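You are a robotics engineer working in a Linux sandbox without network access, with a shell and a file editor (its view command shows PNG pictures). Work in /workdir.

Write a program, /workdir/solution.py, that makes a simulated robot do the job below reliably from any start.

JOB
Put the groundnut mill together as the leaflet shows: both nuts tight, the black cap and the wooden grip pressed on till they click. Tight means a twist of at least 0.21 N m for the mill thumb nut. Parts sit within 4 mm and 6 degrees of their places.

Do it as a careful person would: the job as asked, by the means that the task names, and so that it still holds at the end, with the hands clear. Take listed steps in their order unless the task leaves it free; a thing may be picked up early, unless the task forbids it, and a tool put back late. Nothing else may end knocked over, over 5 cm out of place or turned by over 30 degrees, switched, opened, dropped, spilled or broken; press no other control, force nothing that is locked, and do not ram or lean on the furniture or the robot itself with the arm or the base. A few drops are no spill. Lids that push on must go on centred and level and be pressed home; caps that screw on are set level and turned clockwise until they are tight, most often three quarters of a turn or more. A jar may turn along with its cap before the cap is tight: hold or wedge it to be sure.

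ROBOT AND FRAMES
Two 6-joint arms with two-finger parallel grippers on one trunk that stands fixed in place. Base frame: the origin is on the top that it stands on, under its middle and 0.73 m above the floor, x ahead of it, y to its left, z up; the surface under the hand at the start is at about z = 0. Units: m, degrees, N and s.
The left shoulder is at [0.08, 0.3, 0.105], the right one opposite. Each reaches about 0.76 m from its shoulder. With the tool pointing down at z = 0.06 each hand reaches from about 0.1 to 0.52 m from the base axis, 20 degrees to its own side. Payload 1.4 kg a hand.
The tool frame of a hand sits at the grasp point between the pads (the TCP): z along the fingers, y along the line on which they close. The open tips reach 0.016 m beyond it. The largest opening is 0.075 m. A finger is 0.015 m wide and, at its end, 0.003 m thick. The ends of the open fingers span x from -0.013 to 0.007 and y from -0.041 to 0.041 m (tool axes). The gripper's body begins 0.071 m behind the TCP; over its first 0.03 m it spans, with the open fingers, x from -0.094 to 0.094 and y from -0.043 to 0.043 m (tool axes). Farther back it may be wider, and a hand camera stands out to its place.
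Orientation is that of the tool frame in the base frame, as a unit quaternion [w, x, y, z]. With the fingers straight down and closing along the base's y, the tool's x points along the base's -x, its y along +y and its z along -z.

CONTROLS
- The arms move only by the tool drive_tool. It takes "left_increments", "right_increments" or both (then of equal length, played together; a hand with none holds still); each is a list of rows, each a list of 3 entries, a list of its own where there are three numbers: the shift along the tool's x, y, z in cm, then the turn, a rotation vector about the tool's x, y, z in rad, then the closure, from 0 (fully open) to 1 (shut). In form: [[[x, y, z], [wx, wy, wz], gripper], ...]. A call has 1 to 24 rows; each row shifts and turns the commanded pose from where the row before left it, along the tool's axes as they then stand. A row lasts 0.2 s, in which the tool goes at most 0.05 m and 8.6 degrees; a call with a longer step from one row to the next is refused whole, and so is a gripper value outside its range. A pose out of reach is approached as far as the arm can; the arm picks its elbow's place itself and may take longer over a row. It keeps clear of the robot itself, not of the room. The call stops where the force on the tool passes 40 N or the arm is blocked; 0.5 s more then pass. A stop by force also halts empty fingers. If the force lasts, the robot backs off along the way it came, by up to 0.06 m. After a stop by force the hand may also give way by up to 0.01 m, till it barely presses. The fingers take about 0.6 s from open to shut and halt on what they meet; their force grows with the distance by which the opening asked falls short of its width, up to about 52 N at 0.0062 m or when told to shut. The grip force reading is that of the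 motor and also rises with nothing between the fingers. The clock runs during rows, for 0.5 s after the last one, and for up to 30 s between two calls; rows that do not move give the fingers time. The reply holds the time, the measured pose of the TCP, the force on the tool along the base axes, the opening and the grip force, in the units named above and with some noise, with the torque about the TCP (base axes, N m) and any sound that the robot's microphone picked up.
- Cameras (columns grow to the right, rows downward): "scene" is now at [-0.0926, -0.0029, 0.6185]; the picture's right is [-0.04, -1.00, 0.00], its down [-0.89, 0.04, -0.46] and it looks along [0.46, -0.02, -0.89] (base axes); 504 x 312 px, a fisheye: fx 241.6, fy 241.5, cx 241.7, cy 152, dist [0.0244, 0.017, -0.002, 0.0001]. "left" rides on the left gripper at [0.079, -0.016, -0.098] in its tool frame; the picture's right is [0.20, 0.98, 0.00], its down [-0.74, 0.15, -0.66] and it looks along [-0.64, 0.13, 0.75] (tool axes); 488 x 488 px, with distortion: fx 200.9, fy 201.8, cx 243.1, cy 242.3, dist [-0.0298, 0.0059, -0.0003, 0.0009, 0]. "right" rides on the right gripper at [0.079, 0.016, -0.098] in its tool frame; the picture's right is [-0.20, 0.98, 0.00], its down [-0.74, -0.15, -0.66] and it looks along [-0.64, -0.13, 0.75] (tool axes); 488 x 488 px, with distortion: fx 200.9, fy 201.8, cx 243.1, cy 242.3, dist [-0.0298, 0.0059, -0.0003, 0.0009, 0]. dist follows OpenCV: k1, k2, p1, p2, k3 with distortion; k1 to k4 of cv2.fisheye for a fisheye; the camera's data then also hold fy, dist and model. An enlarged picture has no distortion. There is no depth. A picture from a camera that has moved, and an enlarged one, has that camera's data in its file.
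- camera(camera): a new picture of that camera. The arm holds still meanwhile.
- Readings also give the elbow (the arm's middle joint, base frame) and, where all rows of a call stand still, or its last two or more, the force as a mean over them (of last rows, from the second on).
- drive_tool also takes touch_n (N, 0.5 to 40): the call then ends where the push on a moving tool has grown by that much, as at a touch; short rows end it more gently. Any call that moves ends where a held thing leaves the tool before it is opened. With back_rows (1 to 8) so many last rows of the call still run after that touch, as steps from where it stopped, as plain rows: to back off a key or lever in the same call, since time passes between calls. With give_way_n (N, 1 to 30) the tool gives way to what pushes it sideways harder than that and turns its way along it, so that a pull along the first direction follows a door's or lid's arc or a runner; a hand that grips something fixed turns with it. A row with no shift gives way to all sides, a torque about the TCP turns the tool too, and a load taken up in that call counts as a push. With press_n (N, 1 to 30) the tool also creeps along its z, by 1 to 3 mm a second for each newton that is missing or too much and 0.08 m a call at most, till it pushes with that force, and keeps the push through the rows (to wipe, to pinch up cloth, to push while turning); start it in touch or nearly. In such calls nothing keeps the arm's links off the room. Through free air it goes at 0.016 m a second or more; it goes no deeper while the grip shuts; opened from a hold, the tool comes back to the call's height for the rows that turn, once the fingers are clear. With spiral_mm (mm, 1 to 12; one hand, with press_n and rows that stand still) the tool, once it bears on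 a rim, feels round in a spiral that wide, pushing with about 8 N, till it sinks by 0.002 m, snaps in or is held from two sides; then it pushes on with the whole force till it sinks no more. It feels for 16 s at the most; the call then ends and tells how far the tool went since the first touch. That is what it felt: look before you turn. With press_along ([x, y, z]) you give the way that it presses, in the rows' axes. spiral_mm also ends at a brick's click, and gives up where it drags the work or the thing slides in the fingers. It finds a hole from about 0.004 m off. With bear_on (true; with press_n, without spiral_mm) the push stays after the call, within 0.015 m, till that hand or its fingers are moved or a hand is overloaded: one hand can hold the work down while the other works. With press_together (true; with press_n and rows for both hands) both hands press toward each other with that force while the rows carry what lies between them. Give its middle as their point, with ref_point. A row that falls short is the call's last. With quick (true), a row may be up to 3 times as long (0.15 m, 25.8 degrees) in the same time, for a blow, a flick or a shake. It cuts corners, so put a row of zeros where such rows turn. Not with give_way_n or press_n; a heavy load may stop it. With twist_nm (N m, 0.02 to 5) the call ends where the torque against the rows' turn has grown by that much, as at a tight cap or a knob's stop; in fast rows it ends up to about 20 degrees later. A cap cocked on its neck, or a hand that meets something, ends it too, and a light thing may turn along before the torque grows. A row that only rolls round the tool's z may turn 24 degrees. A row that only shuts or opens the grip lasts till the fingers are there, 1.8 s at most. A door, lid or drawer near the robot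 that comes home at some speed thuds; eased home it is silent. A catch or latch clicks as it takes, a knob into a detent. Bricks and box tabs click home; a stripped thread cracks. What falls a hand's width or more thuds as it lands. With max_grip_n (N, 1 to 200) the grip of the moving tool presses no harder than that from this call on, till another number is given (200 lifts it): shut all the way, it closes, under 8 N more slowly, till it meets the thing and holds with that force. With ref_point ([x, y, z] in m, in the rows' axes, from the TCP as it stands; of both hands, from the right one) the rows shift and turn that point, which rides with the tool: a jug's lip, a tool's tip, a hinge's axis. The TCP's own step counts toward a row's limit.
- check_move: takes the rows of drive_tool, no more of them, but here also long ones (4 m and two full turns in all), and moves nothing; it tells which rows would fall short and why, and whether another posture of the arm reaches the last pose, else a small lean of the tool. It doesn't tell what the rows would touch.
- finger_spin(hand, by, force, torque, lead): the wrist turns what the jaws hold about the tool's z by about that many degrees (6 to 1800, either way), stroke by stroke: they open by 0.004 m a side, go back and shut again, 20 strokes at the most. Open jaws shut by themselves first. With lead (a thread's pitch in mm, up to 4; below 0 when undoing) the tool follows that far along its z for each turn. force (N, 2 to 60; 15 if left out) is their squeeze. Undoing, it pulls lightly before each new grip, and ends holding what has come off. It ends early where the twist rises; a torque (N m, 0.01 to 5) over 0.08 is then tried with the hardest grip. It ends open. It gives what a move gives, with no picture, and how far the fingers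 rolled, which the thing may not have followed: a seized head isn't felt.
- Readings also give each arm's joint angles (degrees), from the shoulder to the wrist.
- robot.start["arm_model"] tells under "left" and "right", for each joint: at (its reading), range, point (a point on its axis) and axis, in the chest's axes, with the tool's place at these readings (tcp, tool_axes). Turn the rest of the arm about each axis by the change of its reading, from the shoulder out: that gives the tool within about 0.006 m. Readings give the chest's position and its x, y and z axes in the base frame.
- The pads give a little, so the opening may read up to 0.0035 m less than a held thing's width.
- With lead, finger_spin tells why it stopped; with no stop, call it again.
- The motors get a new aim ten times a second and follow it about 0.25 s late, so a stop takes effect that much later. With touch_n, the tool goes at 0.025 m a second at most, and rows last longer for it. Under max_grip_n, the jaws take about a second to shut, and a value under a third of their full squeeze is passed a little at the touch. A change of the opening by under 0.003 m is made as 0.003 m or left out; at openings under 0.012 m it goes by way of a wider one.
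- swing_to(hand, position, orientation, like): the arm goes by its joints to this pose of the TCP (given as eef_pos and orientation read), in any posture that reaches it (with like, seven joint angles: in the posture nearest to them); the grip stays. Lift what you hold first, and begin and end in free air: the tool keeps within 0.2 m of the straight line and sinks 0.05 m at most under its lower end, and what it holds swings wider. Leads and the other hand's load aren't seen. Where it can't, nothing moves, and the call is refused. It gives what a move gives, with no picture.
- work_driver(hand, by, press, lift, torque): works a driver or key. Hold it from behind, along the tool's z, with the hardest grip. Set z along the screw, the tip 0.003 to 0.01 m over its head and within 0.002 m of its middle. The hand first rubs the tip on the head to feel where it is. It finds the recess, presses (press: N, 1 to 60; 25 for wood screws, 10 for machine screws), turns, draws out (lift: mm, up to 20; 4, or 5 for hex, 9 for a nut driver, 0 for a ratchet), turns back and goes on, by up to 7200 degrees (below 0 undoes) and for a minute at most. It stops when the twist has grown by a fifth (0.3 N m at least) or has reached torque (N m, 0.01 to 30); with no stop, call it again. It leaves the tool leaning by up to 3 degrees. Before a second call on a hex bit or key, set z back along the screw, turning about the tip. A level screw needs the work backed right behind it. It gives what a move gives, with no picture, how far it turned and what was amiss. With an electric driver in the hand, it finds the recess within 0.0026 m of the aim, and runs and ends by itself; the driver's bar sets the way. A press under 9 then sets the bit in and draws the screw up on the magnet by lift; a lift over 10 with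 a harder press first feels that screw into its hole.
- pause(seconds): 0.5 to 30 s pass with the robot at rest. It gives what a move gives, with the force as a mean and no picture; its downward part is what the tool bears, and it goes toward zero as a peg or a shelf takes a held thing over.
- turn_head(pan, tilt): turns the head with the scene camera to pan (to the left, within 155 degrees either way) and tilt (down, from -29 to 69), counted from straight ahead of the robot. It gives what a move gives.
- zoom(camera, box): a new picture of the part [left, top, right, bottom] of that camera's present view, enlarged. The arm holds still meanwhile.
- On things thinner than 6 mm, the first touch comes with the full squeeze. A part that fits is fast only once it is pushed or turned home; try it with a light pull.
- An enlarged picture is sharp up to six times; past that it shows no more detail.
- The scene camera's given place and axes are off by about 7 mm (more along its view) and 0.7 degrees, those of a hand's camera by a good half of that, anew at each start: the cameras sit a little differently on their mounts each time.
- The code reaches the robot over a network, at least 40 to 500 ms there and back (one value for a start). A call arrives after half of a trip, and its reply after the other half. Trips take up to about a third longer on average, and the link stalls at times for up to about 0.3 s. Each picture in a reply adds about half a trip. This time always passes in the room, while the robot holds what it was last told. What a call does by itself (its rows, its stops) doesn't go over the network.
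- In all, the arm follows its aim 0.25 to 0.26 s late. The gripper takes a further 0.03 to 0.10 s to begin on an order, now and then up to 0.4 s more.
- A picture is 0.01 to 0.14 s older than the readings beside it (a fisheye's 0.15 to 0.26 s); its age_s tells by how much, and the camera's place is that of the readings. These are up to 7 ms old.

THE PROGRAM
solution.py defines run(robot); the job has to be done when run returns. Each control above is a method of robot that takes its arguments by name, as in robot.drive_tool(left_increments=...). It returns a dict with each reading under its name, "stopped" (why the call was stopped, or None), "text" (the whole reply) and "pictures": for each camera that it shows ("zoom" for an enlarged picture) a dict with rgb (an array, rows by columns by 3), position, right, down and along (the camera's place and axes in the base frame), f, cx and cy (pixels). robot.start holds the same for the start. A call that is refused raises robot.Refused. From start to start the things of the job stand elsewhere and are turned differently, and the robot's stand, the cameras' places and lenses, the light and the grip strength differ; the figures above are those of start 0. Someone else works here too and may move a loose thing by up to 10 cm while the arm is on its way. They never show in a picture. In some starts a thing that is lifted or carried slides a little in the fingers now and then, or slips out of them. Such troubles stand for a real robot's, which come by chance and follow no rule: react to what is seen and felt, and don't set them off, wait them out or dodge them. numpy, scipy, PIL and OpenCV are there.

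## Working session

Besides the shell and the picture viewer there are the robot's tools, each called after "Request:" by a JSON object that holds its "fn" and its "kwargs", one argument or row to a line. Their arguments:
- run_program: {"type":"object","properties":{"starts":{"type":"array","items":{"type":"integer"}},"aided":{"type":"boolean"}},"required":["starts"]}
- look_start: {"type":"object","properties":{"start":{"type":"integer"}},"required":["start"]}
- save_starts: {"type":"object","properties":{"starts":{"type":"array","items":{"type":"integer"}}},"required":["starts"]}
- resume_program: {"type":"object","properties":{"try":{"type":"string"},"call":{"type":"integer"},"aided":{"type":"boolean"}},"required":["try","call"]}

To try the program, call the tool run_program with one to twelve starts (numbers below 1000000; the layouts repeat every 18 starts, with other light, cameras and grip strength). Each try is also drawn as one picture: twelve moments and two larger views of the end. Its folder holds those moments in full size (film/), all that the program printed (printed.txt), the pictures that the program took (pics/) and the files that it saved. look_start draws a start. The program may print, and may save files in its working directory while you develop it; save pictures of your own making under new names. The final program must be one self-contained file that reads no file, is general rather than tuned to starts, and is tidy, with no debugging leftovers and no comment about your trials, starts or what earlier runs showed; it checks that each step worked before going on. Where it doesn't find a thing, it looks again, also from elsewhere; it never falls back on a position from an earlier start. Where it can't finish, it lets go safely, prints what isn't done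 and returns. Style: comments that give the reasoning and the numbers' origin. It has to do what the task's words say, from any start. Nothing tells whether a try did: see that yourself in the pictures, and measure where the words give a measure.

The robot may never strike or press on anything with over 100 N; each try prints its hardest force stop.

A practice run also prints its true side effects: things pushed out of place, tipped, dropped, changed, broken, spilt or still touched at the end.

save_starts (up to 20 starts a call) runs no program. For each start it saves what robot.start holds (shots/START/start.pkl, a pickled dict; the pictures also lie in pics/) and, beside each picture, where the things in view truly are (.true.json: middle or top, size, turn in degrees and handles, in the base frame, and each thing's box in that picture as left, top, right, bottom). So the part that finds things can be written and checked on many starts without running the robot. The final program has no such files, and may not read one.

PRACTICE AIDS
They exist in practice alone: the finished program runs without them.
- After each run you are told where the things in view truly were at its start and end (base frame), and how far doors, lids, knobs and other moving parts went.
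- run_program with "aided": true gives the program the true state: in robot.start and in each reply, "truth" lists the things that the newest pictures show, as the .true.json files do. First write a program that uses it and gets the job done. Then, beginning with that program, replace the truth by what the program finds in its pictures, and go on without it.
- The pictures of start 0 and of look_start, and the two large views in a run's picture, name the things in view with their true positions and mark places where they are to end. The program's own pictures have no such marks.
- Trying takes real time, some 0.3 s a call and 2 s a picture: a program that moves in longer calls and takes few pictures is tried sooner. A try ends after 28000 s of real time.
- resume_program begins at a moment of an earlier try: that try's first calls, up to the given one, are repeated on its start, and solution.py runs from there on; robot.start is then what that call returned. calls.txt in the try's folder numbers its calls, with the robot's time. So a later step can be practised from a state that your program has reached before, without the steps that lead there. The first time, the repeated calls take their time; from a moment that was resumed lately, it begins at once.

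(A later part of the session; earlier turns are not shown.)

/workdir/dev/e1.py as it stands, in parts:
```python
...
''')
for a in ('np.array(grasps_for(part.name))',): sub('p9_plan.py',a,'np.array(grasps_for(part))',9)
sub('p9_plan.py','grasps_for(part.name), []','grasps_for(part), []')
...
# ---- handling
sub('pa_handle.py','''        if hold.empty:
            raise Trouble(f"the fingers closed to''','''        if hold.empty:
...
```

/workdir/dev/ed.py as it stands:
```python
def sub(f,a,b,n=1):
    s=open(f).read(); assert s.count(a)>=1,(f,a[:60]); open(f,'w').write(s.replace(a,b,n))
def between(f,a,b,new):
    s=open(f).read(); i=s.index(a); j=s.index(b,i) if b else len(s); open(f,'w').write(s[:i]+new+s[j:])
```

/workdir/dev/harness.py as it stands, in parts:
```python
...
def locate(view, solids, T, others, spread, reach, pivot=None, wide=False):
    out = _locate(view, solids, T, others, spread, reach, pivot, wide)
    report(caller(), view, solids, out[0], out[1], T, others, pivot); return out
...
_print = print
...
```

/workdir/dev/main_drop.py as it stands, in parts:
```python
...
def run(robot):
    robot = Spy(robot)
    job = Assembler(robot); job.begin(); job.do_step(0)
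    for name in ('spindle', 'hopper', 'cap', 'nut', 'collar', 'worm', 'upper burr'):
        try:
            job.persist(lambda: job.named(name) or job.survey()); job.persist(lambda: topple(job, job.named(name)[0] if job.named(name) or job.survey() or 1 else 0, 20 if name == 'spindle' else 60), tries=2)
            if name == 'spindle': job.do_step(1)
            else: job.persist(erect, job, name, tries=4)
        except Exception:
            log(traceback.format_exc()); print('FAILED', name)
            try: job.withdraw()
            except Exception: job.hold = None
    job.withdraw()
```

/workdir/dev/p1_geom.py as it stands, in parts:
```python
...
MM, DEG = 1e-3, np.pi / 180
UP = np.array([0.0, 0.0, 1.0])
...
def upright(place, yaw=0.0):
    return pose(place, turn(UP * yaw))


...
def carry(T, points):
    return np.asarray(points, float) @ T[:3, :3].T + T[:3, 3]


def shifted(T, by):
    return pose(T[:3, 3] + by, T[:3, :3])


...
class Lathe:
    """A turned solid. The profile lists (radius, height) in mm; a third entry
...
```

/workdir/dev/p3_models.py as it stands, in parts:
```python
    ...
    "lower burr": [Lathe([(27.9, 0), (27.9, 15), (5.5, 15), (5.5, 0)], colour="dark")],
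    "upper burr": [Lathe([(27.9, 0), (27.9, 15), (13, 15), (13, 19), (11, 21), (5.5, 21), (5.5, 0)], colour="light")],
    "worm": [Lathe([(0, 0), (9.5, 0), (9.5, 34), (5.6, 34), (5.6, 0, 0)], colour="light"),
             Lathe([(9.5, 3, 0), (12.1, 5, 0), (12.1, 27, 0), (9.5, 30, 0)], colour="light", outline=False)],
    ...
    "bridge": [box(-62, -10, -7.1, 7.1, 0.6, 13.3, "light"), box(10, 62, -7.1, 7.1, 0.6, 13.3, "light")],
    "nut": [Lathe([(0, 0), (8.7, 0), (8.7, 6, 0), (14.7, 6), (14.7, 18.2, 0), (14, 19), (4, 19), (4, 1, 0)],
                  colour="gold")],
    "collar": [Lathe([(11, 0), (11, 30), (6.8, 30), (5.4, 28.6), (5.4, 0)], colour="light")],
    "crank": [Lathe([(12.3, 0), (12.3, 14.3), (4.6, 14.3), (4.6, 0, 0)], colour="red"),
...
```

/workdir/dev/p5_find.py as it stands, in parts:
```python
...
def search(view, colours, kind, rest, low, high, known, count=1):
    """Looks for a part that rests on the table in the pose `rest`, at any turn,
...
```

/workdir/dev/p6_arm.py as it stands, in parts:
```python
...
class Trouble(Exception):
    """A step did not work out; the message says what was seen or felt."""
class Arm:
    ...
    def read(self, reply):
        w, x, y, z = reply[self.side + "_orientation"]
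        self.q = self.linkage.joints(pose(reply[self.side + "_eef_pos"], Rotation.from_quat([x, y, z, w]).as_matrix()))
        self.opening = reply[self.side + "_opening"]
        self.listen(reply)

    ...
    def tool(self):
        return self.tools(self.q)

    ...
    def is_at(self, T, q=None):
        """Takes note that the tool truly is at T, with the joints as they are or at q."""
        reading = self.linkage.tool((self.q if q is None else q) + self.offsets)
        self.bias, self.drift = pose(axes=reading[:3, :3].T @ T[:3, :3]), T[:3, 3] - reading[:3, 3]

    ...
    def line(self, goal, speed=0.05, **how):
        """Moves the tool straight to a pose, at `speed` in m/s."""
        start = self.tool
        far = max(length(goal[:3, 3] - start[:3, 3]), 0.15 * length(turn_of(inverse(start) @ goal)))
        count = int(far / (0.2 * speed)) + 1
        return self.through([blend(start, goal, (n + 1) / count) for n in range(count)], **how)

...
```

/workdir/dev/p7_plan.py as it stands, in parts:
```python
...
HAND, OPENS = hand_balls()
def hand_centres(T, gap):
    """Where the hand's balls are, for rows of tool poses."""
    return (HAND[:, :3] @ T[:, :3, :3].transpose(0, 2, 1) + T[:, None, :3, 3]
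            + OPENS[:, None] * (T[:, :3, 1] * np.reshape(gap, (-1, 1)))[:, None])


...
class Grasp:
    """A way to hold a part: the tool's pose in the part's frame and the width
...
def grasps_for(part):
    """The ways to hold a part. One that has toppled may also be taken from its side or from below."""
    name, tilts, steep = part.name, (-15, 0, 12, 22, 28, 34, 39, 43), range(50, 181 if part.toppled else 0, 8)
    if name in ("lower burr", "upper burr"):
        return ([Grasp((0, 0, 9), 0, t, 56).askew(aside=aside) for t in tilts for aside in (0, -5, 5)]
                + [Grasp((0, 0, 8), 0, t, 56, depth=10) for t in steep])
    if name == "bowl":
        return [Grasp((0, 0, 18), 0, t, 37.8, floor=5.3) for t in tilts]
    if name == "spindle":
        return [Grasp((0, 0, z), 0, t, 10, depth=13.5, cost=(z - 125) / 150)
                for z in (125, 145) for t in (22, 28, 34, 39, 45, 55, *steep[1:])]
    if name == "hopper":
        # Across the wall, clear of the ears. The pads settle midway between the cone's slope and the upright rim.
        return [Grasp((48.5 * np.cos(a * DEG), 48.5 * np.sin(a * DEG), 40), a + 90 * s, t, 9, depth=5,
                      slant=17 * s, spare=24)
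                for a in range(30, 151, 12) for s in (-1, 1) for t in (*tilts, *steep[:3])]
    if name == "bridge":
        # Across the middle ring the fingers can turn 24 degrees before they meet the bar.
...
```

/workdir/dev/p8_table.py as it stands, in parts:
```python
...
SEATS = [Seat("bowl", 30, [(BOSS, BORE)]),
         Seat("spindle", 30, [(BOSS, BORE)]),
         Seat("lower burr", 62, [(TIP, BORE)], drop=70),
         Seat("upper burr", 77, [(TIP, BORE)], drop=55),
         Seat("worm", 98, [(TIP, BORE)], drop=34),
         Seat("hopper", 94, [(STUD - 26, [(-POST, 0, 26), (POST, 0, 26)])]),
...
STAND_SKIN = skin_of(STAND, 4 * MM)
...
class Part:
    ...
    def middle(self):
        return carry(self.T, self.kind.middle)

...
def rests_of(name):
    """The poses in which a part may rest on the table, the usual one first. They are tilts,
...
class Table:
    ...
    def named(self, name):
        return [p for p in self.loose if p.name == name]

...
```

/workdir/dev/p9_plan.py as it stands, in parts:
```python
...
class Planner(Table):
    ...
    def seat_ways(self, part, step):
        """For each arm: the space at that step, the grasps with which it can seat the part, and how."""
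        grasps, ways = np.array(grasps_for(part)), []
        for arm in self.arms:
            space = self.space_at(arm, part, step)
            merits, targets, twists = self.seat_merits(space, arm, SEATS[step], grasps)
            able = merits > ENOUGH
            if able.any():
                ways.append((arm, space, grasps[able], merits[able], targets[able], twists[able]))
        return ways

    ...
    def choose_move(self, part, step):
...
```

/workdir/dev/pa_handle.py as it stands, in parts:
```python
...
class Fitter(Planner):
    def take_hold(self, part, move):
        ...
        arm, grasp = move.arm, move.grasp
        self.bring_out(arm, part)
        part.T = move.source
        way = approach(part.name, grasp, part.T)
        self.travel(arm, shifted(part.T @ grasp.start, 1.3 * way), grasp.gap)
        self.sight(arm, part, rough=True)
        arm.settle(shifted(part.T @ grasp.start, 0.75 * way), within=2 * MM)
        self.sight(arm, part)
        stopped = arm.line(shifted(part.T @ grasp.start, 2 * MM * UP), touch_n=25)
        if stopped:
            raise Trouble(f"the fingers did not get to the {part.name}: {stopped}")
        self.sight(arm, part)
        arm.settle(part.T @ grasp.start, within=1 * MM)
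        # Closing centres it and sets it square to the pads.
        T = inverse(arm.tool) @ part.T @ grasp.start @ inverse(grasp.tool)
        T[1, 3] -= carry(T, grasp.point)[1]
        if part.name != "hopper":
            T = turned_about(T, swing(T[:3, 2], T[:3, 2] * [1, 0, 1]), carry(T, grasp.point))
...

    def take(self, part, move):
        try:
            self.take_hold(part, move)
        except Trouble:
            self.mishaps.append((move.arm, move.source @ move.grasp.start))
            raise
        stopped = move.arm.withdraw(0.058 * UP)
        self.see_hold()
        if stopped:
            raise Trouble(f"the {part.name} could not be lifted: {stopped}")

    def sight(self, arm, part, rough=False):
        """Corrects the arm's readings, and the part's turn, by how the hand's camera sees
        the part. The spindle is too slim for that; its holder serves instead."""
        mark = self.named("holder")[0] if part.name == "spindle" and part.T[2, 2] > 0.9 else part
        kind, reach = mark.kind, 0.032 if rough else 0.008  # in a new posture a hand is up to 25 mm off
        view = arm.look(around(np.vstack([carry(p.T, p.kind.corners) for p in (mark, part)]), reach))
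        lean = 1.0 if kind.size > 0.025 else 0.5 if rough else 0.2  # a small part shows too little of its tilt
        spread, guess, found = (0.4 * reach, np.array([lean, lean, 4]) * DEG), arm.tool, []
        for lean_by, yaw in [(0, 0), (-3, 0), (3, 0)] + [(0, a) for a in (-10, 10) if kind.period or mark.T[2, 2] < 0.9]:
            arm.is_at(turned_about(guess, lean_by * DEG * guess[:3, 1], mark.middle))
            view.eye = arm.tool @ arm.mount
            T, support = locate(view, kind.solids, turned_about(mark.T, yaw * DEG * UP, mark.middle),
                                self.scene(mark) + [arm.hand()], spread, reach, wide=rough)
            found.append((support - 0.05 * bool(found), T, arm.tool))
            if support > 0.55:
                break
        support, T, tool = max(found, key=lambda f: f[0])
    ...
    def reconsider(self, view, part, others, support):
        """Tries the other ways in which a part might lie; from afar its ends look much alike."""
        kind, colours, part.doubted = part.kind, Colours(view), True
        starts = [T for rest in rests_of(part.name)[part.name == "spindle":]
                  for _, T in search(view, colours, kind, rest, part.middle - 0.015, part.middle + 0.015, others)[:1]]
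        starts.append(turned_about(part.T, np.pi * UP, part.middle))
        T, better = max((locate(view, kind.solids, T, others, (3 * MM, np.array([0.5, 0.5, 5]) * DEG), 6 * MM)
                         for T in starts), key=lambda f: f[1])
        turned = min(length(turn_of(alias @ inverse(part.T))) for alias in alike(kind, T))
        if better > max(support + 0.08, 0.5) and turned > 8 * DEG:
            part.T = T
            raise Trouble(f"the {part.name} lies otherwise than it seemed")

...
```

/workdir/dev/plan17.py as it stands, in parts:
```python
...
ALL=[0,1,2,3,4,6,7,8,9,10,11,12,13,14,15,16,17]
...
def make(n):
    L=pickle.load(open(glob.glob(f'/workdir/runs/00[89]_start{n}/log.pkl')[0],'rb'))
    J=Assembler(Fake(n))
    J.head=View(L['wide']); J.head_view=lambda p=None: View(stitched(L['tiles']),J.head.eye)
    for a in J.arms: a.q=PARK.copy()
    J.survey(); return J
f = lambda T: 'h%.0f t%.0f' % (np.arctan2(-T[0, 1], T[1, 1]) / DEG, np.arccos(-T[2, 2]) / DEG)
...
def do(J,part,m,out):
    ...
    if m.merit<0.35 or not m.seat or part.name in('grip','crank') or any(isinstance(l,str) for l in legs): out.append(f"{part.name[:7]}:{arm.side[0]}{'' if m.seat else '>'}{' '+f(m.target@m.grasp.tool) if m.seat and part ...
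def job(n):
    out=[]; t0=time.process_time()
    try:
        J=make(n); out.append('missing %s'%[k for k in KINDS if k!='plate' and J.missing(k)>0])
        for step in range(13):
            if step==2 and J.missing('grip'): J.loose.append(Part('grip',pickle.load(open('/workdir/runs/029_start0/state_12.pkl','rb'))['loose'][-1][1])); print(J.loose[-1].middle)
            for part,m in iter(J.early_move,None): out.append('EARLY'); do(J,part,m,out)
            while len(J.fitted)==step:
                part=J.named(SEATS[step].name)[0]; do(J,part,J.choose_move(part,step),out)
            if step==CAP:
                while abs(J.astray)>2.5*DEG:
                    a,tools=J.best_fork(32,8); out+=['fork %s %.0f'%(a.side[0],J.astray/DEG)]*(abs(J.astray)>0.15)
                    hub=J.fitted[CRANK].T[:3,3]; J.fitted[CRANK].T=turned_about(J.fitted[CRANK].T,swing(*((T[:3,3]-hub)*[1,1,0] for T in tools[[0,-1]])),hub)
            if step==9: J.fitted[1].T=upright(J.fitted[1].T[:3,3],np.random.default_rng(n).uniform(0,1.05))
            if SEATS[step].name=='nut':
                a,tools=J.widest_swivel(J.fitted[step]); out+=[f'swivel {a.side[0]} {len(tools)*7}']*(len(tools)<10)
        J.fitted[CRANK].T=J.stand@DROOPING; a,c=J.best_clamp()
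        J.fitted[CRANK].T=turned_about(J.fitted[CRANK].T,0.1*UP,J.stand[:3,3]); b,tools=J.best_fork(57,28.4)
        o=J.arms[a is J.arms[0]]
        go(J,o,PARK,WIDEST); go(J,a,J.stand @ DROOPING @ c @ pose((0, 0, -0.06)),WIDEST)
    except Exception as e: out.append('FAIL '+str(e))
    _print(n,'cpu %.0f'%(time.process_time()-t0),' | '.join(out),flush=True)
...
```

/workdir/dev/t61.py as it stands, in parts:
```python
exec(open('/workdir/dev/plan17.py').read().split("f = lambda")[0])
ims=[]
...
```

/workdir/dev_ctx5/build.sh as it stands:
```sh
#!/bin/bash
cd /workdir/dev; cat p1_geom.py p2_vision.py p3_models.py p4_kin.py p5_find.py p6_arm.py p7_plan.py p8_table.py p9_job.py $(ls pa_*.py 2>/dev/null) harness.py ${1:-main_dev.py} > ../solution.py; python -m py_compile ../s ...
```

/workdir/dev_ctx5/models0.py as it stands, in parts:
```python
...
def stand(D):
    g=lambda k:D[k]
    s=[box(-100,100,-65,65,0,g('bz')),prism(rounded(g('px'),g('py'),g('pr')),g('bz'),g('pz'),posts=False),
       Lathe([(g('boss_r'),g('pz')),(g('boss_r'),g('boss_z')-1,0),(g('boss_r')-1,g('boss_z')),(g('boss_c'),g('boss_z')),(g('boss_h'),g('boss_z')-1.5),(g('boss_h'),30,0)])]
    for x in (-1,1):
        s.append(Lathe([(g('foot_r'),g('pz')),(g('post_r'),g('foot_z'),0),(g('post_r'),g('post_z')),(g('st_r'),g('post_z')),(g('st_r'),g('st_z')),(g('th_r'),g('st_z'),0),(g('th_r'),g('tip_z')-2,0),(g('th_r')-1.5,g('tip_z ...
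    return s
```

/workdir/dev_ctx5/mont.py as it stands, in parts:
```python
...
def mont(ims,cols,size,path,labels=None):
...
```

View /tmp/m.png

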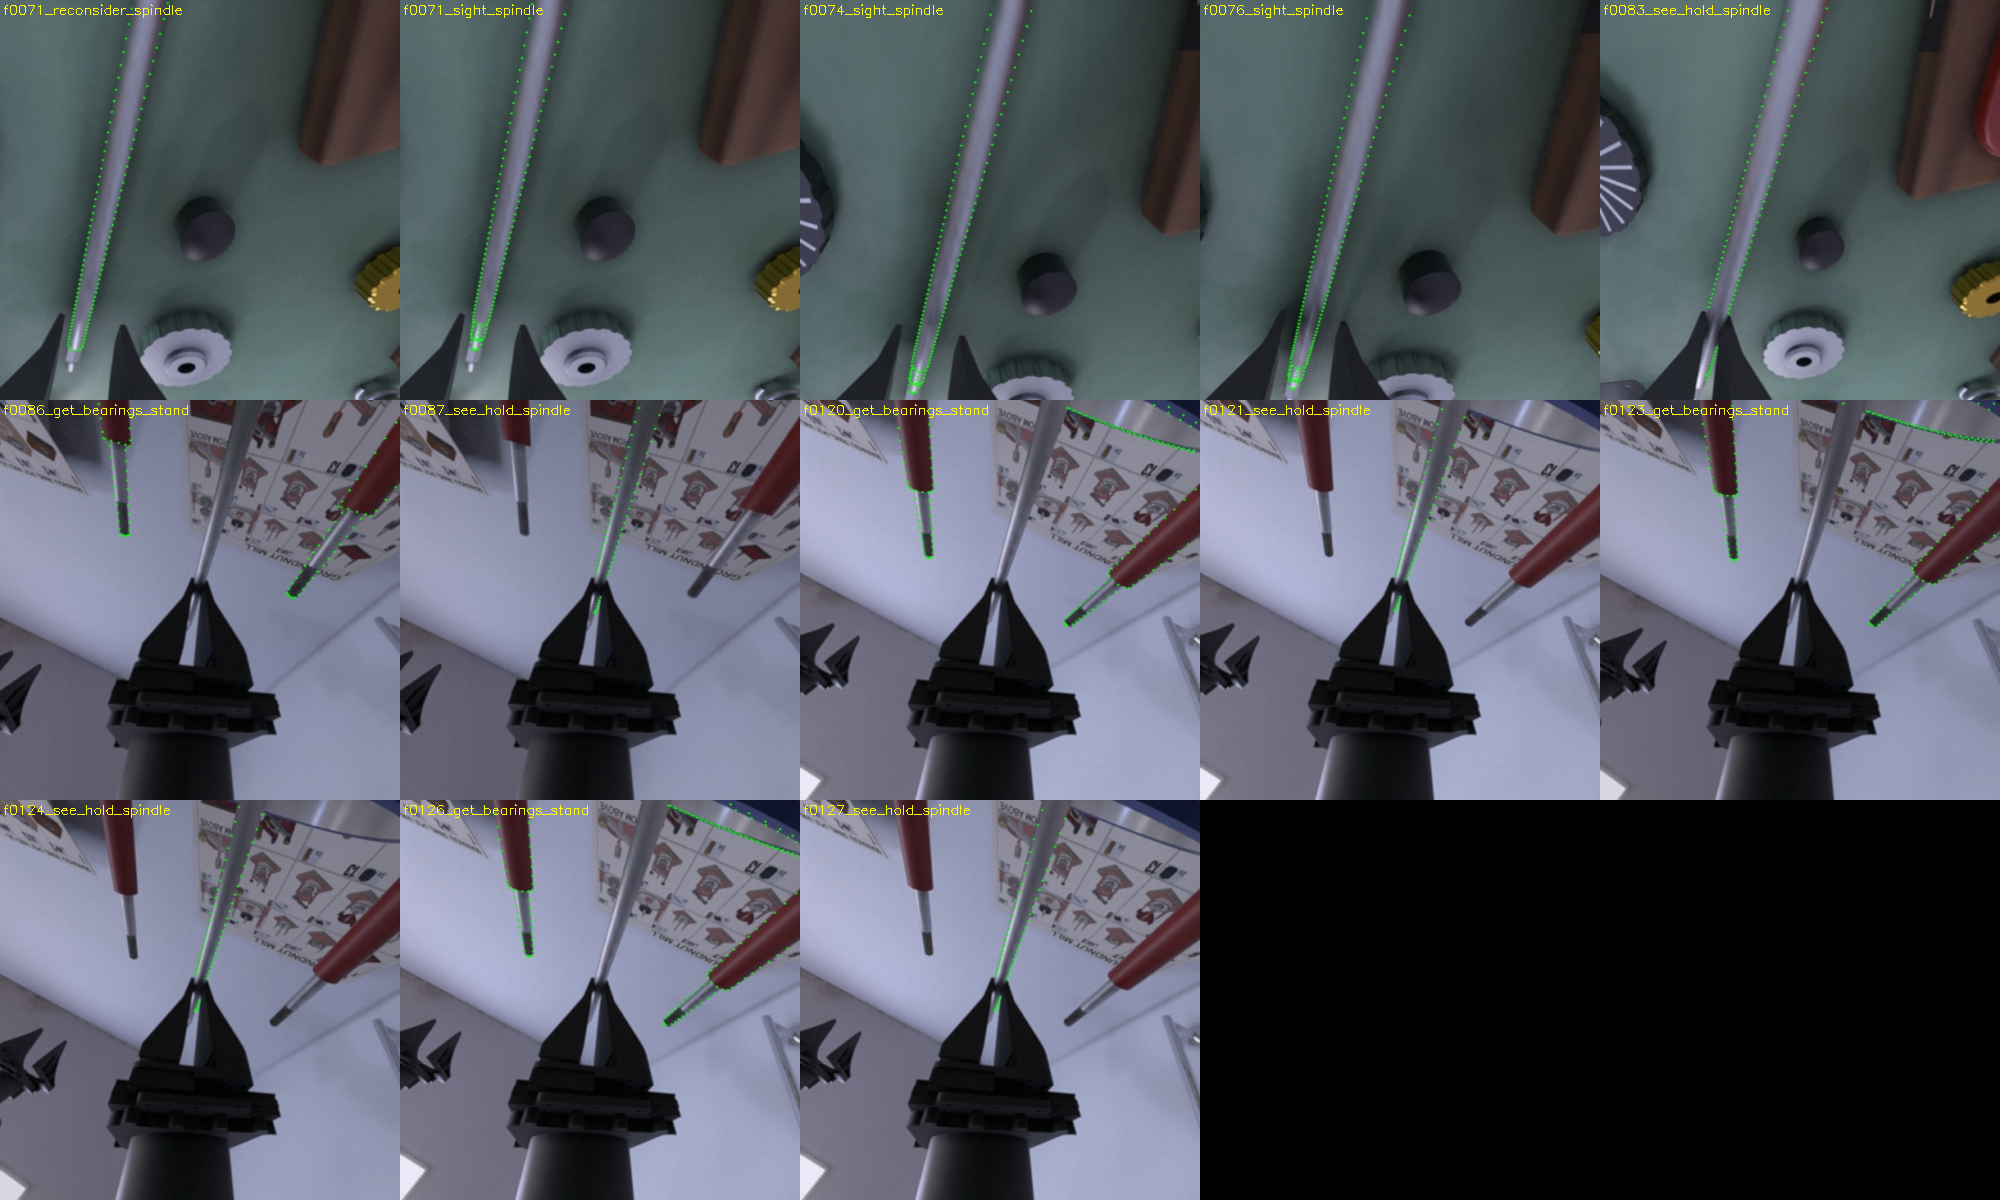

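```bash
cd /workdir/dev; W=150 ./lg 037_start12 478 486 "sag|learn|travel|get_bear|TRUTH|SURVEY"; W=150 ./lg 037_start13 340 348 "sag|learn|travel|get_bear|TRUTH|SURVEY"; W=150 ./lg 037_start0 815 835 "sag|learn|travel|get_bear|TRUTH|SURVEY|drive"; python - <<'E'
import sys,glob,cv2
sys.path.insert(0,'/workdir/dev'); from mont import mont
fs=[]
for d,ps in (('12',['f047*sight*','f048[0-5]*sight*']),('13',['f034[0-7]*sight*']),('0',['f08[123]*sight*'])):
    for p in ps: fs+=sorted(glob.glob(f'/workdir/runs/037_start{d}/{p}'))
fs=fs[:12]
mont([cv2.imread(f)[...,::-1] for f in fs],6,320,'/tmp/m.png',[f.split('start')[-1][:-4] for f in fs])
E
```

```text
[478] drive l 5 [272.4 161.5 39.7] F [-1 0 2] M [0.04 0.06 0.07] o 42.3 g 0 
[479] sight worm sup 0.47 d [ 2.57 -1.41 -2.03] r [0. 0.05 0.22]
[479] sight worm sup 0.40 d [ 4.54 -1.2 -4.89] r [-0. -0.01 -0.48]
[479] sight worm sup 0.46 d [ 0.1 -1.74 2.49] r [0.01 0.11 1.79]
[479] sight worm sup 0.25 d [ 0.56 -0.07 0.38] r [-0.01 -0.03 -3.97]
[479] sight worm sup 0.36 d [ 1.4 -0.59 -0.17] r [ 0.01 -0.12 -0.24]
[480] drive l 4 {'touch_n': 25} [272. 162. 15.6] F [-1 2 20] M [-0.24 0.04 -0.16] o 42.3 g 0 
[481] sight worm sup 0.41 d [0.6 0.12 0.06] r [ 0.01 0.05 -3.05]
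[481] sight worm sup 0.43 d [ 4.6 0.98 -5.07] r [ 0.01 0.09 -2.76]
[481] sight worm sup 0.44 d [-0.28 0.17 1.69] r [ 0.01 0.09 -1.31]
[481] sight worm sup 0.32 d [ 0.63 -3.42 -1.11] r [0.02 0.12 4.65]
[481] sight worm sup 0.42 d [-0.62 1.38 1.8 ] r [ 0.01 -0.16 -0.17]
[482] drive l 2 [269.3 163. 11.7] F [-1 -1 29] M [0.32 0.05 0.48] o 42.3 g 0 
[483] drive l 2 [269.5 163.9 10.9] F [-6 1 36] M [ 0.28 -0.06 0.6 ] o 42.3 g 0 
[484] drive l 2 [269.6 163.2 10.6] F [-6 2 39] M [0.06 0.01 0.57] o 42.3 g 0 
[485] drive l 2 [271.8 161.2 15.4] F [ 3 -2 17] M [ 0.35 0.05 -0.12] o 42.3 g 0 2 (left hand): the force on the tool passed its limit at 42 N (the rea
[485] TROUBLE the left hand was stopped: stopped in row 2 (left hand): the force on the tool passed its limit at 42 N (the readings are from after the
[486] drive l 3 [267.3 162.3 31. ] F [ 1 1 -3] M [-0.06 -0.01 -0.06] o 42.3 g 0 
[486] STATE worm [(array([260., 165., 12.]), 90)] TRUE [265, 161, 12] yaw -92 tilt 90
[486] PLAN worm direct 0.14254454339777067 staging (np.float64(0.5840383460178475), np.float64(90.0)) t 8
[486] === TAKE worm left merit 0.58 at [260.3 165.34 12.1 ] head -8 tilt 24 -> head -0 tilt 24 pt [ 0. 0. 22.] twist 0 skew 0 [243. 170.]
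[340] drive l 24 [307.8 33.2 188.5] F [0 0 2] M [-0.1 -0.01 0. ] o 42.1 g 0 
[341] drive l 13 [185.3 -0.1 70.3] F [-2 5 -2] M [-0.07 0.04 0.1 ] o 42.1 g 0 
[342] sight worm sup 0.51 d [-11.9 -9.36 -23.36] r [ 0. -0.07 -2.62]
[342] sight worm sup 0.40 d [ -7.85 -4.36 -10.82] r [-0. -0.11 -5.63]
[342] sight worm sup 0.33 d [ -7.64 -5.3 -14.24] r [ 0.01 -0.15 -1.91]
[342] sight worm sup 0.37 d [-14.74 -5.49 -35.28] r [-0. -0.15 3.43]
[342] sight worm sup 0.26 d [-1.53 -1.82 -9.3 ] r [ 0.03 -0.14 -3.38]
[342] reconsider worm sup 0.24 d [0.61 0.37 2.08] r [-0.02 0.03 0. ]
[342] reconsider worm sup 0.48 d [-0.01 -0.03 -0.07] r [ 0. -0.06 0.07]
[342] reconsider worm sup 0.48 d [ 0.04 -0.03 -0.1 ] r [ 0. -0.06 0.32]
[343] drive l 6 [169. -18.5 27.7] F [1 1 3] M [ 0.05 0.05 -0.04] o 42.1 g 0 
[344] drive l 2 [168.9 -11.3 25.6] F [ 1 -6 -1] M [-0.07 0.07 0.07] o 42.1 g 0 
[345] drive l 2 [169.2 -11.2 26.8] F [-1 1 -3] M [-0.07 0.06 0.08] o 42.1 g 0 
[346] sight worm sup 0.36 d [3.69 2.45 8.92] r [-0.01 0.09 0.96]
[346] sight worm sup 0.31 d [ 2.28 2.42 -0.2 ] r [ 0. 0.01 -4.72]
[346] sight worm sup 0.39 d [ 0.68 5.07 -2.14] r [-0. 0.06 0.72]
[346] sight worm sup 0.25 d [2.51 3.07 0.33] r [-0.01 -0.08 3. ]
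[346] sight worm sup 0.40 d [2.38 1.22 4.08] r [ 0.01 -0.06 -9.18]
[347] drive l 3 {'touch_n': 25} [171.1 -13.3 21.5] F [-3 1 6] M [-0.12 0.14 -0.07] o 41.9 g 0 3 (left hand): the force on the tool changed by as much 
[347] TROUBLE the fingers did not get to the worm: stopped in row 3 (left hand): the force on the tool changed by as much as was asked 
[348] drive l 2 [171.2 -10.9 28.8] F [ 0 -1 -4] M [-0.06 -0.01 -0.01] o 42.1 g 0 
[348] STATE worm [(array([201., -7., 12.]), 90)] TRUE [210, 91, 17] yaw -77 tilt 0
[348] PLAN worm direct 0.5539868777142612 staging (np.float64(0.6600249988626459), np.float64(90.0)) t 8
[348] === TAKE worm left merit 0.66 at [201.06 -7.12 12.09] head -177 tilt 8 -> head -0 tilt 8 pt [ 0. 0. 22.] twist 0 skew 0 [183. -10.]
[815] STATE worm [(array([ 312., -269., 12.]), 90)] TRUE [310, -270, 12] yaw -2 tilt 90
[815] PLAN worm direct 0.539536070306651 staging (np.float64(0.4512285143310753), np.float64(90.0)) t 9
[815] === TAKE worm right merit 0.45 at [ 311.86 -268.53 12.09] head 91 tilt 40 -> head 30 tilt 40 pt [ 0. 0. 22.] twist 0 skew 0 [365.28 191.5 ]
[818] sight worm sup 0.37 d [-5.48 5.43 -7.33] r [0.1 0.01 2.28]
[818] sight worm sup 0.37 d [-4.16 1.38 -3.89] r [-0.22 -0.03 6.9 ]
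[818] sight worm sup 0.38 d [ -6.71 11.76 -12.21] r [0.22 0.02 4.62]
[818] sight worm sup 0.35 d [ -2.62 11.64 -13.1 ] r [ 0.07 -0. 5.54]
[818] sight worm sup 0.44 d [ -7.57 14.88 -14.38] r [ 0.08 0.01 -1.91]
[818] reconsider worm sup 0.34 d [ 2.05 -6.76 -4.45] r [ 0.07 -0.08 0.01]
[818] reconsider worm sup 0.21 d [-0.08 -1.81 -5.02] r [-0.03 0.03 0.41]
[818] reconsider worm sup 0.35 d [-0.38 -0.19 0.17] r [-0.02 -0. 1.04]
[820] sight worm sup 0.23 d [0.72 1.65 3.61] r [-0.01 -0. -3.1 ]
[820] sight worm sup 0.25 d [0.86 1.37 3.16] r [-0.02 -0. -3.91]
[820] sight worm sup 0.26 d [-1.26 -2.01 6.39] r [0.03 0.01 0.99]
[820] sight worm sup 0.28 d [2.67 0.06 4.96] r [0. 0. 0.24]
[820] sight worm sup 0.37 d [-2.8 0.67 4.31] r [-0.1 -0.03 -4.33]
[822] sight worm sup 0.26 d [ 1.27 -4.83 2.47] r [-0. -0. -7.51]
[822] sight worm sup 0.26 d [ 0.48 -5.47 1.77] r [-0.01 -0. -0.62]
[822] sight worm sup 0.21 d [ 0.37 -6.1 3.44] r [-0.01 -0. -5.12]
[822] sight worm sup 0.22 d [ 1.23 -2.56 0.8 ] r [-0. -0. 0.74]
[822] sight worm sup 0.21 d [-2.41 -2.01 0.74] r [0.01 0.01 3.99]
[822] TROUBLE the worm is not where it was 
[830] STATE worm [(array([ 330., -271., 12.]), 90)] TRUE [327, -273, 12] yaw 0 tilt 90
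[830] PLAN worm direct 0.5378336464496362 staging (np.float64(0.4819939968878654), np.float64(90.0)) t 11
[830] === TAKE worm right merit 0.48 at [ 329.52 -270.56 12.08] head 97 tilt 8 -> head -0 tilt 8 pt [ 0. 0. 22.] twist 0 skew 0 [ 303. -250.]
[833] sight worm sup 0.43 d [ -6.39 7.91 -25.22] r [-0.03 -0. -1.09]
[833] sight worm sup 0.43 d [ -6.63 8.64 -23.9 ] r [ 0.05 0. -1.31]
[833] sight worm sup 0.42 d [ -6.05 7.12 -26.39] r [-0.34 -0.03 -1.71]
[833] sight worm sup 0.40 d [ -4.08 6.2 -18.56] r [-0.34 0.02 -0.34]
[833] sight worm sup 0.31 d [ -3.43 4.84 -17.59] r [-0.13 -0.03 -2.74]
[833] reconsider worm sup 0.23 d [ 0.13 -1.01 1.38] r [ 0.04 0. -0. ]
[833] reconsider worm sup 0.33 d [-0.13 1.23 -1.75] r [-0.17 -0. 0.27]
[833] reconsider worm sup 0.42 d [ 0.01 0.76 -1.12] r [ 0.06 0.01 -0.01]
[835] sight worm sup 0.27 d [ 1.13 4.6 -3.41] r [-0.1 -0.01 -2.59]
[835] sight worm sup 0.25 d [ 5.2 2.75 -0.32] r [-0.01 -0. 4.23]
[835] sight worm sup 0.28 d [5.05 0.53 4.03] r [0.02 0. 4.78]
[835] sight worm sup 0.27 d [6.72 0.06 4.88] r [-0. 0. 9.26]
[835] sight worm sup 0.28 d [ 2.64 4.08 -2.94] r [-0.05 -0.02 2.71]
[835] TROUBLE the worm is not where it was 
```

View /tmp/m.png

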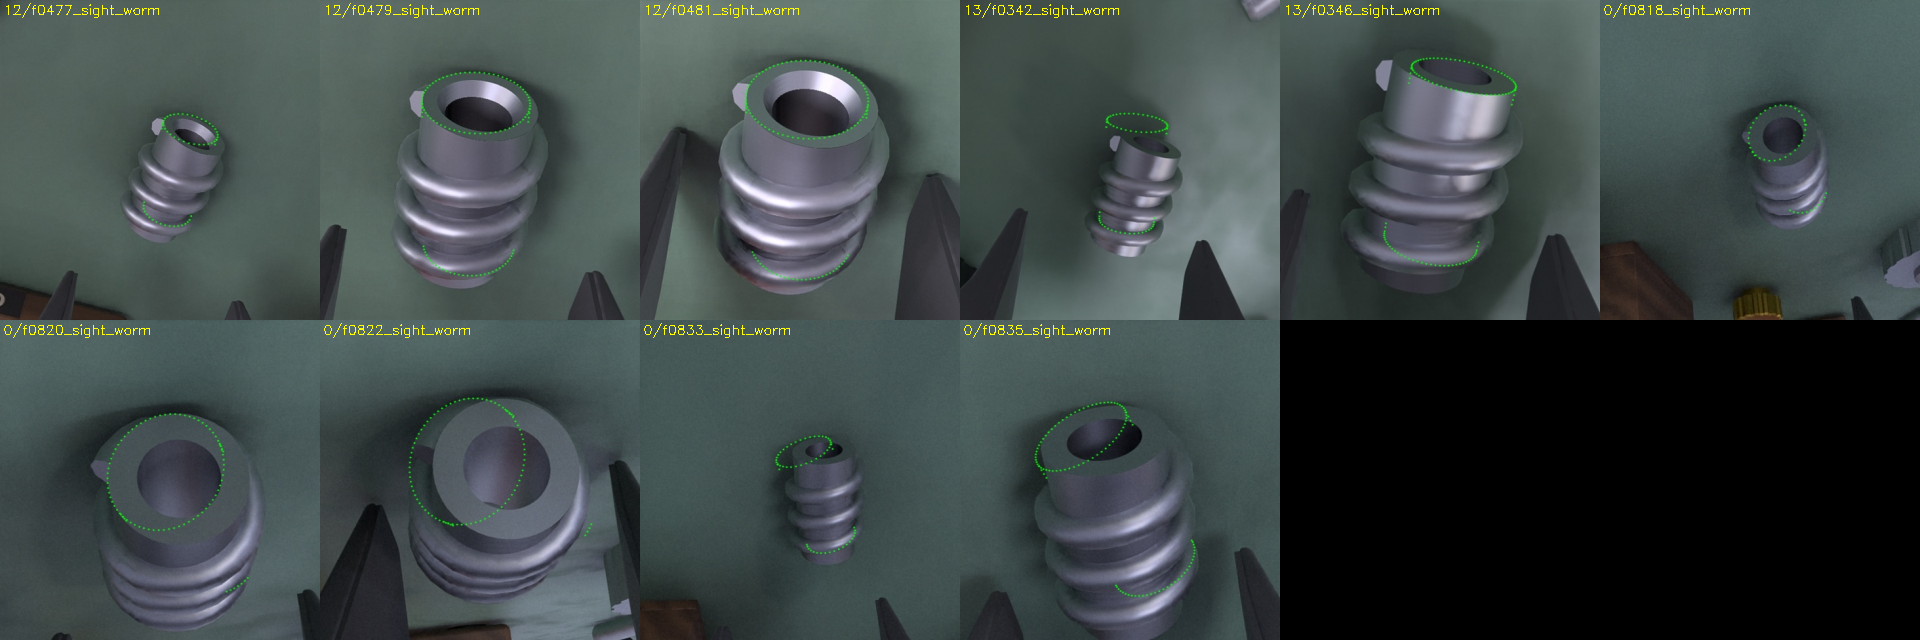

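```bash
cd /workdir/dev; python - <<'E'
import sys,glob,cv2,re
sys.path.insert(0,'/workdir/dev'); from mont import mont
fs=[]
for d,rs in (('0',[(618,632,'nut'),(678,690,'collar'),(706,716,'collar'),(736,745,'collar')]),('6',[(365,375,'nut'),(394,404,'nut'),(491,500,'collar')]),('12',[(273,285,'collar'),(304,320,'collar')]),('13',[(100,340,'cap'),(100,340,'nut')])):
    for a,b,nm in rs:
        g=[f for f in sorted(glob.glob(f'/workdir/runs/037_start{d}/f*_sight_{nm}.jpg')) if a<=int(re.search(r'/f(\d+)',f)[1])<=b]
        fs+=g[1:2] if b-a<50 else g[4::3]
fs=fs[:12]
mont([cv2.imread(f)[...,::-1] for f in fs],6,320,'/tmp/m.png',[f.split('start')[-1][:-4] for f in fs])
E
W=200 ./lg 037_start13 66 340 zzzz | grep -E "STATE|PLAN|TROUBLE" | sed 's/array//g' | cut -c1-140
```

```text
[87] STATE hopper [(([413., 359., 26.]), 0)] TRUE [406, 372, 26] yaw -62 tilt 0
[114] STATE cap [(([145., -80., 10.]), 0)] TRUE [140, -66, 11] yaw 141 tilt 86
[141] STATE nut [(([ 177., -103., 9.]), 0), (([148., 194., 9.]), 180)] TRUE [199, 209, 61] yaw 173 tilt 55 [172, -90, 10] yaw 38 tilt 0
[141] PLAN nut direct None staging None t 0
[169] STATE collar [(([327., -1., 11.]), 90)] TRUE [590, -206, 15] yaw 46 tilt 0
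[169] PLAN collar direct 0.4241494917615569 staging (np.float64(0.6293423862309857), np.float64(90.0)) t 5
[200] STATE collar [(([201., -8., 11.]), 90)] TRUE [590, -206, 15] yaw 46 tilt 0
[200] PLAN collar direct 0.4517161182660997 staging (np.float64(0.6167734228753307), np.float64(90.0)) t 7
[231] STATE collar [(([200., -10., 11.]), 90)] TRUE [590, -206, 15] yaw 46 tilt 0
[231] PLAN collar direct 0.4517161182660997 staging (np.float64(0.617114273540474), np.float64(90.0)) t 9
[264] STATE collar [(([201., -9., 11.]), 90)] TRUE [590, -206, 15] yaw 46 tilt 0
[264] PLAN collar direct 0.4517161182660997 staging (np.float64(0.6168079166738876), np.float64(90.0)) t 8
[308] STATE worm [(([155., -12., 12.]), 90)] TRUE [210, 91, 17] yaw -77 tilt 0
[308] PLAN worm direct 0.48965427302739245 staging (np.float64(0.768778704010602), np.float64(90.0)) t 7
[339] STATE worm [(([201., -7., 12.]), 90)] TRUE [210, 91, 17] yaw -77 tilt 0
[339] PLAN worm direct 0.5539868777142612 staging (np.float64(0.7632729176506619), np.float64(90.0)) t 7
```

View /tmp/m.png

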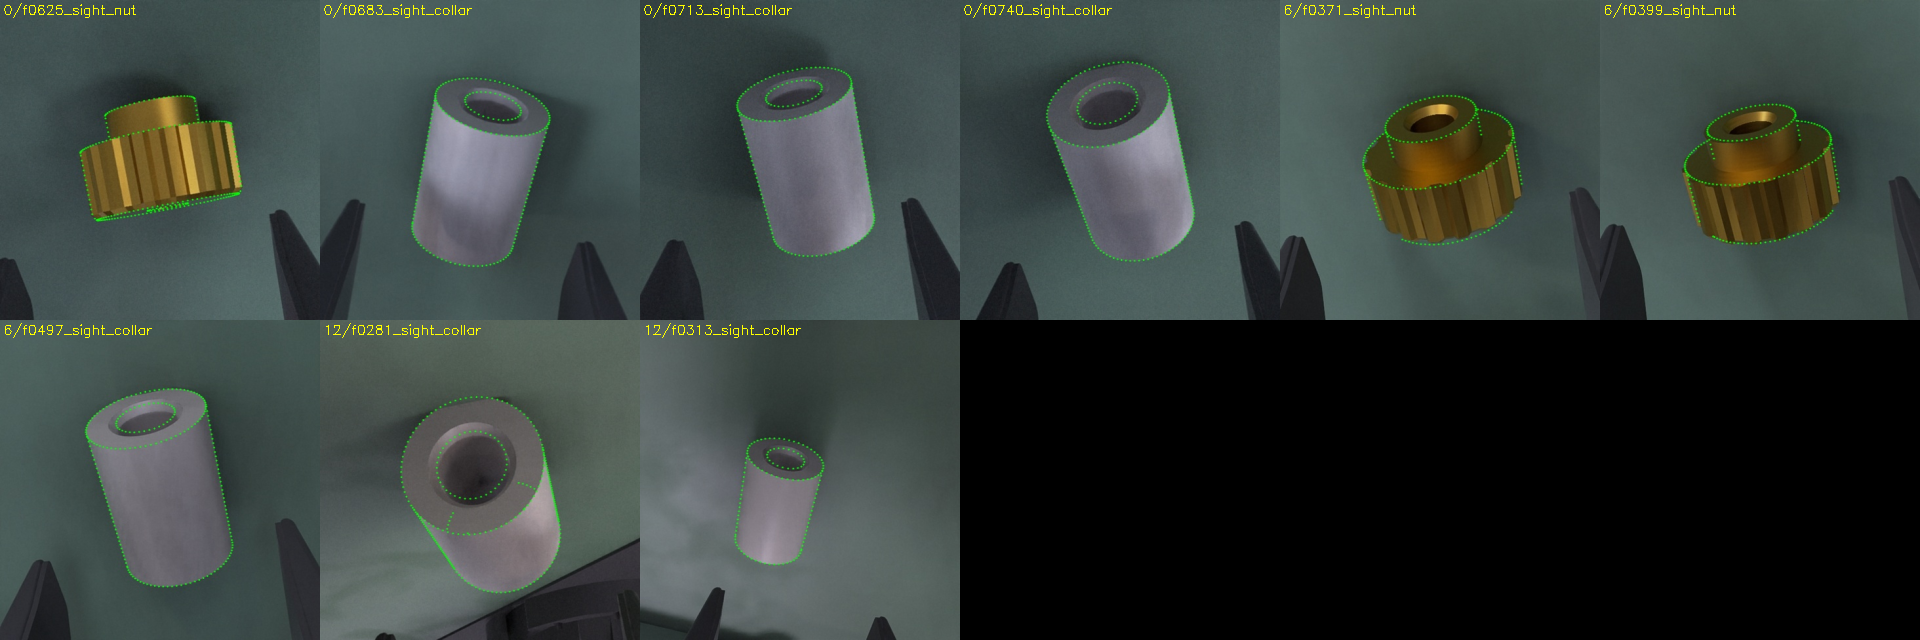

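```bash
cd /workdir/dev; cat > e3.py <<'E'
from ed import *
sub('p3_models.py','Lathe([(0, 0), (9.5, 0), (9.5, 34), (5.6, 34), (5.6, 0, 0)], colour="light")','Lathe([(7.3, 0), (9.5, 0), (9.5, 34), (5.6, 34), (5.6, 1.7), (7.3, 0, 0)], colour="light")')
sub('p3_models.py','''Lathe([(0, 0), (8.7, 0), (8.7, 6, 0), (14.7, 6), (14.7, 18.2, 0), (14, 19), (4, 19), (4, 1, 0)],
                  colour="gold")''','''Lathe([(5.3, 0), (8.7, 0), (8.7, 6, 0), (14.7, 6), (14.7, 18.2, 0), (14, 19), (4, 19), (4, 1.3),
                   (5.3, 0, 0)], colour="gold")''')
sub('p3_models.py','Lathe([(11, 0), (11, 30), (6.8, 30), (5.4, 28.6), (5.4, 0)], colour="light")','Lathe([(6.8, 0), (11, 0), (11, 30), (6.8, 30), (5.4, 28.6), (5.4, 1.4), (6.8, 0, 0)], colour="light")')
sub('p3_models.py','Lathe([(27.9, 0), (27.9, 15), (13, 15), (13, 19), (11, 21), (5.5, 21), (5.5, 0)], colour="light")','Lathe([(5.5, 0), (27.9, 0), (27.9, 15), (13, 15), (13, 19), (11, 21), (5.5, 21), (5.5, 0, 0)],\n                         colour="light")')
sub('p9_plan.py','''        grasps, ways = np.array(grasps_for(part)), []
''','''        # With a hand nearer level, the camera would not see the peg. The grip leaves no choice.
        grasps, ways = np.array([g for g in grasps_for(part) if g.tool[2, 2] < -0.5 or part.name == "grip"]), []
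''')
sub('p7_plan.py','''        return [Grasp((0, 0, z), 0, t, 10, depth=13.5, cost=(z - 125) / 150)''','''        return [Grasp((0, 0, z), 0, t, 10, depth=13.5 + part.toppled, cost=(z - 125) / 150)''')
sub('pa_handle.py','''        stopped = arm.line(shifted(part.T @ grasp.start, 2 * MM * UP), touch_n=25)
''','''        if part.toppled and part.name != "hopper":
            self.feel_table(arm, part.T @ grasp.start)
        stopped = arm.line(shifted(part.T @ grasp.start, 2 * MM * UP), touch_n=25)
''')
sub('pa_handle.py','''    def take(self, part, move):''','''    def feel_table(self, arm, goal):
        """A small part on its side shows its distance badly, so the fingertips go on down
        beside it until they meet the table. By then the arm has bent by some 2 mm."""
        def lowest(tool):
            return (hand_centres(tool[None], arm.opening)[0, :, 2] - HAND[:, 3]).min()
        if not arm.line(shifted(goal, -(lowest(goal) + 0.02) * UP), 0.025, touch_n=10) or lowest(arm.tool) > 0.014:
            raise Trouble("the fingertips do not find the table")
        arm.is_at(shifted(arm.tool, -(lowest(arm.tool) + 2 * MM) * UP))

    def take(self, part, move):''')
sub('pa_handle.py','''        spread, guess, found = (0.4 * reach, np.array([lean, lean, 4]) * DEG), arm.tool, []
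''','''        rise = 0.1 if part.toppled and part.name != "hopper" else 0.4
        spread, guess, found = (reach * np.array([0.4, 0.4, rise]), np.array([lean, lean, 4]) * DEG), arm.tool, []
''')
sub('pa_handle.py','''        T, better = max((locate(view, kind.solids, T, others, (3 * MM, np.array([0.5, 0.5, 5]) * DEG), 6 * MM)
                         for T in starts), key=lambda f: f[1])
''','''        spread = np.array([4, 4, 0.7]) * MM, np.array([0.5, 0.5, 5]) * DEG
        T, better = max((locate(view, kind.solids, T, others, spread, 6 * MM) for T in starts), key=lambda f: f[1])
''')
sub('pa_handle.py','''            part.T = T
            raise Trouble(f"the {part.name} lies otherwise''','''            part.T = shifted(T, -carry(T, kind.skin)[:, 2].min() * UP)
            raise Trouble(f"the {part.name} lies otherwise''')
E
python e3.py; ./build.sh main_drop.py; cat > plan_top.py <<'E'
exec(open('/workdir/dev/plan17.py').read().split("def job(n)")[0])
CASES=[('spindle',1),('worm',1),('hopper',1),('nut',1),('nut',2),('nut',3),('collar',1),('cap',1),('cap',2),('upper burr',2)]
def job(n):
    J0=make(n); rng=np.random.default_rng(n); res=[]
    for name,r in CASES:
        J=copy.copy(J0); J.loose=[copy.copy(p) for p in J0.loose]; J.fitted=[]; J.arms=[copy.copy(a) for a in J0.arms]
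        step=[s.name for s in SEATS].index(name)
        for seat in SEATS[:step]:
            p=J.named(seat.name)[0]; J.loose.remove(p); p.T=J.stand@seat.place; J.fitted.append(p)
        part=J.named(name)[0]; things=cKDTree(np.vstack([carry(J.stand,STAND_SKIN),J.clutter]+[carry(p.T,p.kind.skin) for p in J.loose if p is not part]))
        for _ in range(500):
            T=upright([*(part.middle[:2]+rng.normal(0,0.05,2)),0],rng.uniform(0,6.3))@shifted(rests_of(name)[r],-carry(rests_of(name)[r],part.kind.middle)*[1,1,0])
            P=carry(T,part.kind.skin)
            if things.query(P)[0].min()>0.012 and P[:,0].min()>0.13 and P[:,1].max()<J.left_edge and P[:,1].min()>-0.3: break
        part.T=T; out=[]; t0=time.process_time(); k=0
        try:
            while len(J.fitted)==step and k<5:
                m=J.choose_move(part,step); do(J,part,m,out); k+=1
            s='%d'%k+('!' if any('!!' in o for o in out) else '')
        except Trouble as e: s='FAIL%d@%s'%(k,np.round(part.middle[:2]*100).astype(int))
        res.append('%s%d:%s(%.0fs)'%(name[:4],r,s,time.process_time()-t0))
    _print(n,' '.join(res),flush=True)
mp.Pool(2).map(job,[int(a) for a in sys.argv[1:]] or ALL,1)
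E
timeout 570 python plan_top.py 0 2 3 6 8 10
```

```text
2 spin1:FAIL0@[ 37 -16](1s) worm1:FAIL0@[41 29](0s) hopp1:1(1s) nut1:FAIL0@[51 21](1s) nut2:2(6s) nut3:FAIL0@[54 22](0s) coll1:FAIL0@[ 49 -14](1s) cap1:2(7s) cap2:FAIL0@[ 39 -12](24s) uppe2:2(12s)
0 spin1:FAIL0@[ 30 -20](2s) worm1:FAIL0@[ 43 -26](1s) hopp1:1(2s) nut1:FAIL0@[ 52 -28](1s) nut2:1(1s) nut3:FAIL0@[ 53 -25](0s) coll1:2(12s) cap1:3(13s) cap2:FAIL0@[ 24 -15](23s) uppe2:2(16s)
3 spin1:FAIL0@[ 55 -15](1s) worm1:2(5s) hopp1:1(1s) nut1:2(8s) nut2:2(1s) nut3:FAIL0@[ 35 -19](0s) coll1:2(5s) cap1:FAIL0@[ 44 -14](0s) cap2:FAIL0@[ 45 -19](16s) uppe2:2(9s)
6 spin1:FAIL0@[ 61 -22](1s) worm1:FAIL0@[51 -4](1s) hopp1:1(1s) nut1:2(6s) nut2:1(0s) nut3:FAIL0@[ 20 -14](0s) coll1:FAIL0@[ 40 -12](1s) cap1:2(5s) cap2:FAIL0@[ 42 -27](17s) uppe2:FAIL0@[ 63 -26](1s)
10 spin1:FAIL0@[47 -1](1s) worm1:2(5s) hopp1:1(1s) nut1:FAIL0@[52  2](1s) nut2:1(1s) nut3:FAIL0@[54 13](0s) coll1:2(5s) cap1:1(1s) cap2:FAIL0@[23 -3](16s) uppe2:FAIL0@[23 23](16s)
8 spin1:FAIL0@[ 48 -15](1s) worm1:FAIL0@[52  8](1s) hopp1:2(4s) nut1:FAIL0@[42 -7](0s) nut2:2(2s) nut3:FAIL0@[ 42 -10](0s) coll1:FAIL0@[ 41 -21](0s) cap1:2(4s) cap2:FAIL0@[ 31 -21](16s) uppe2:3(28s)
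```

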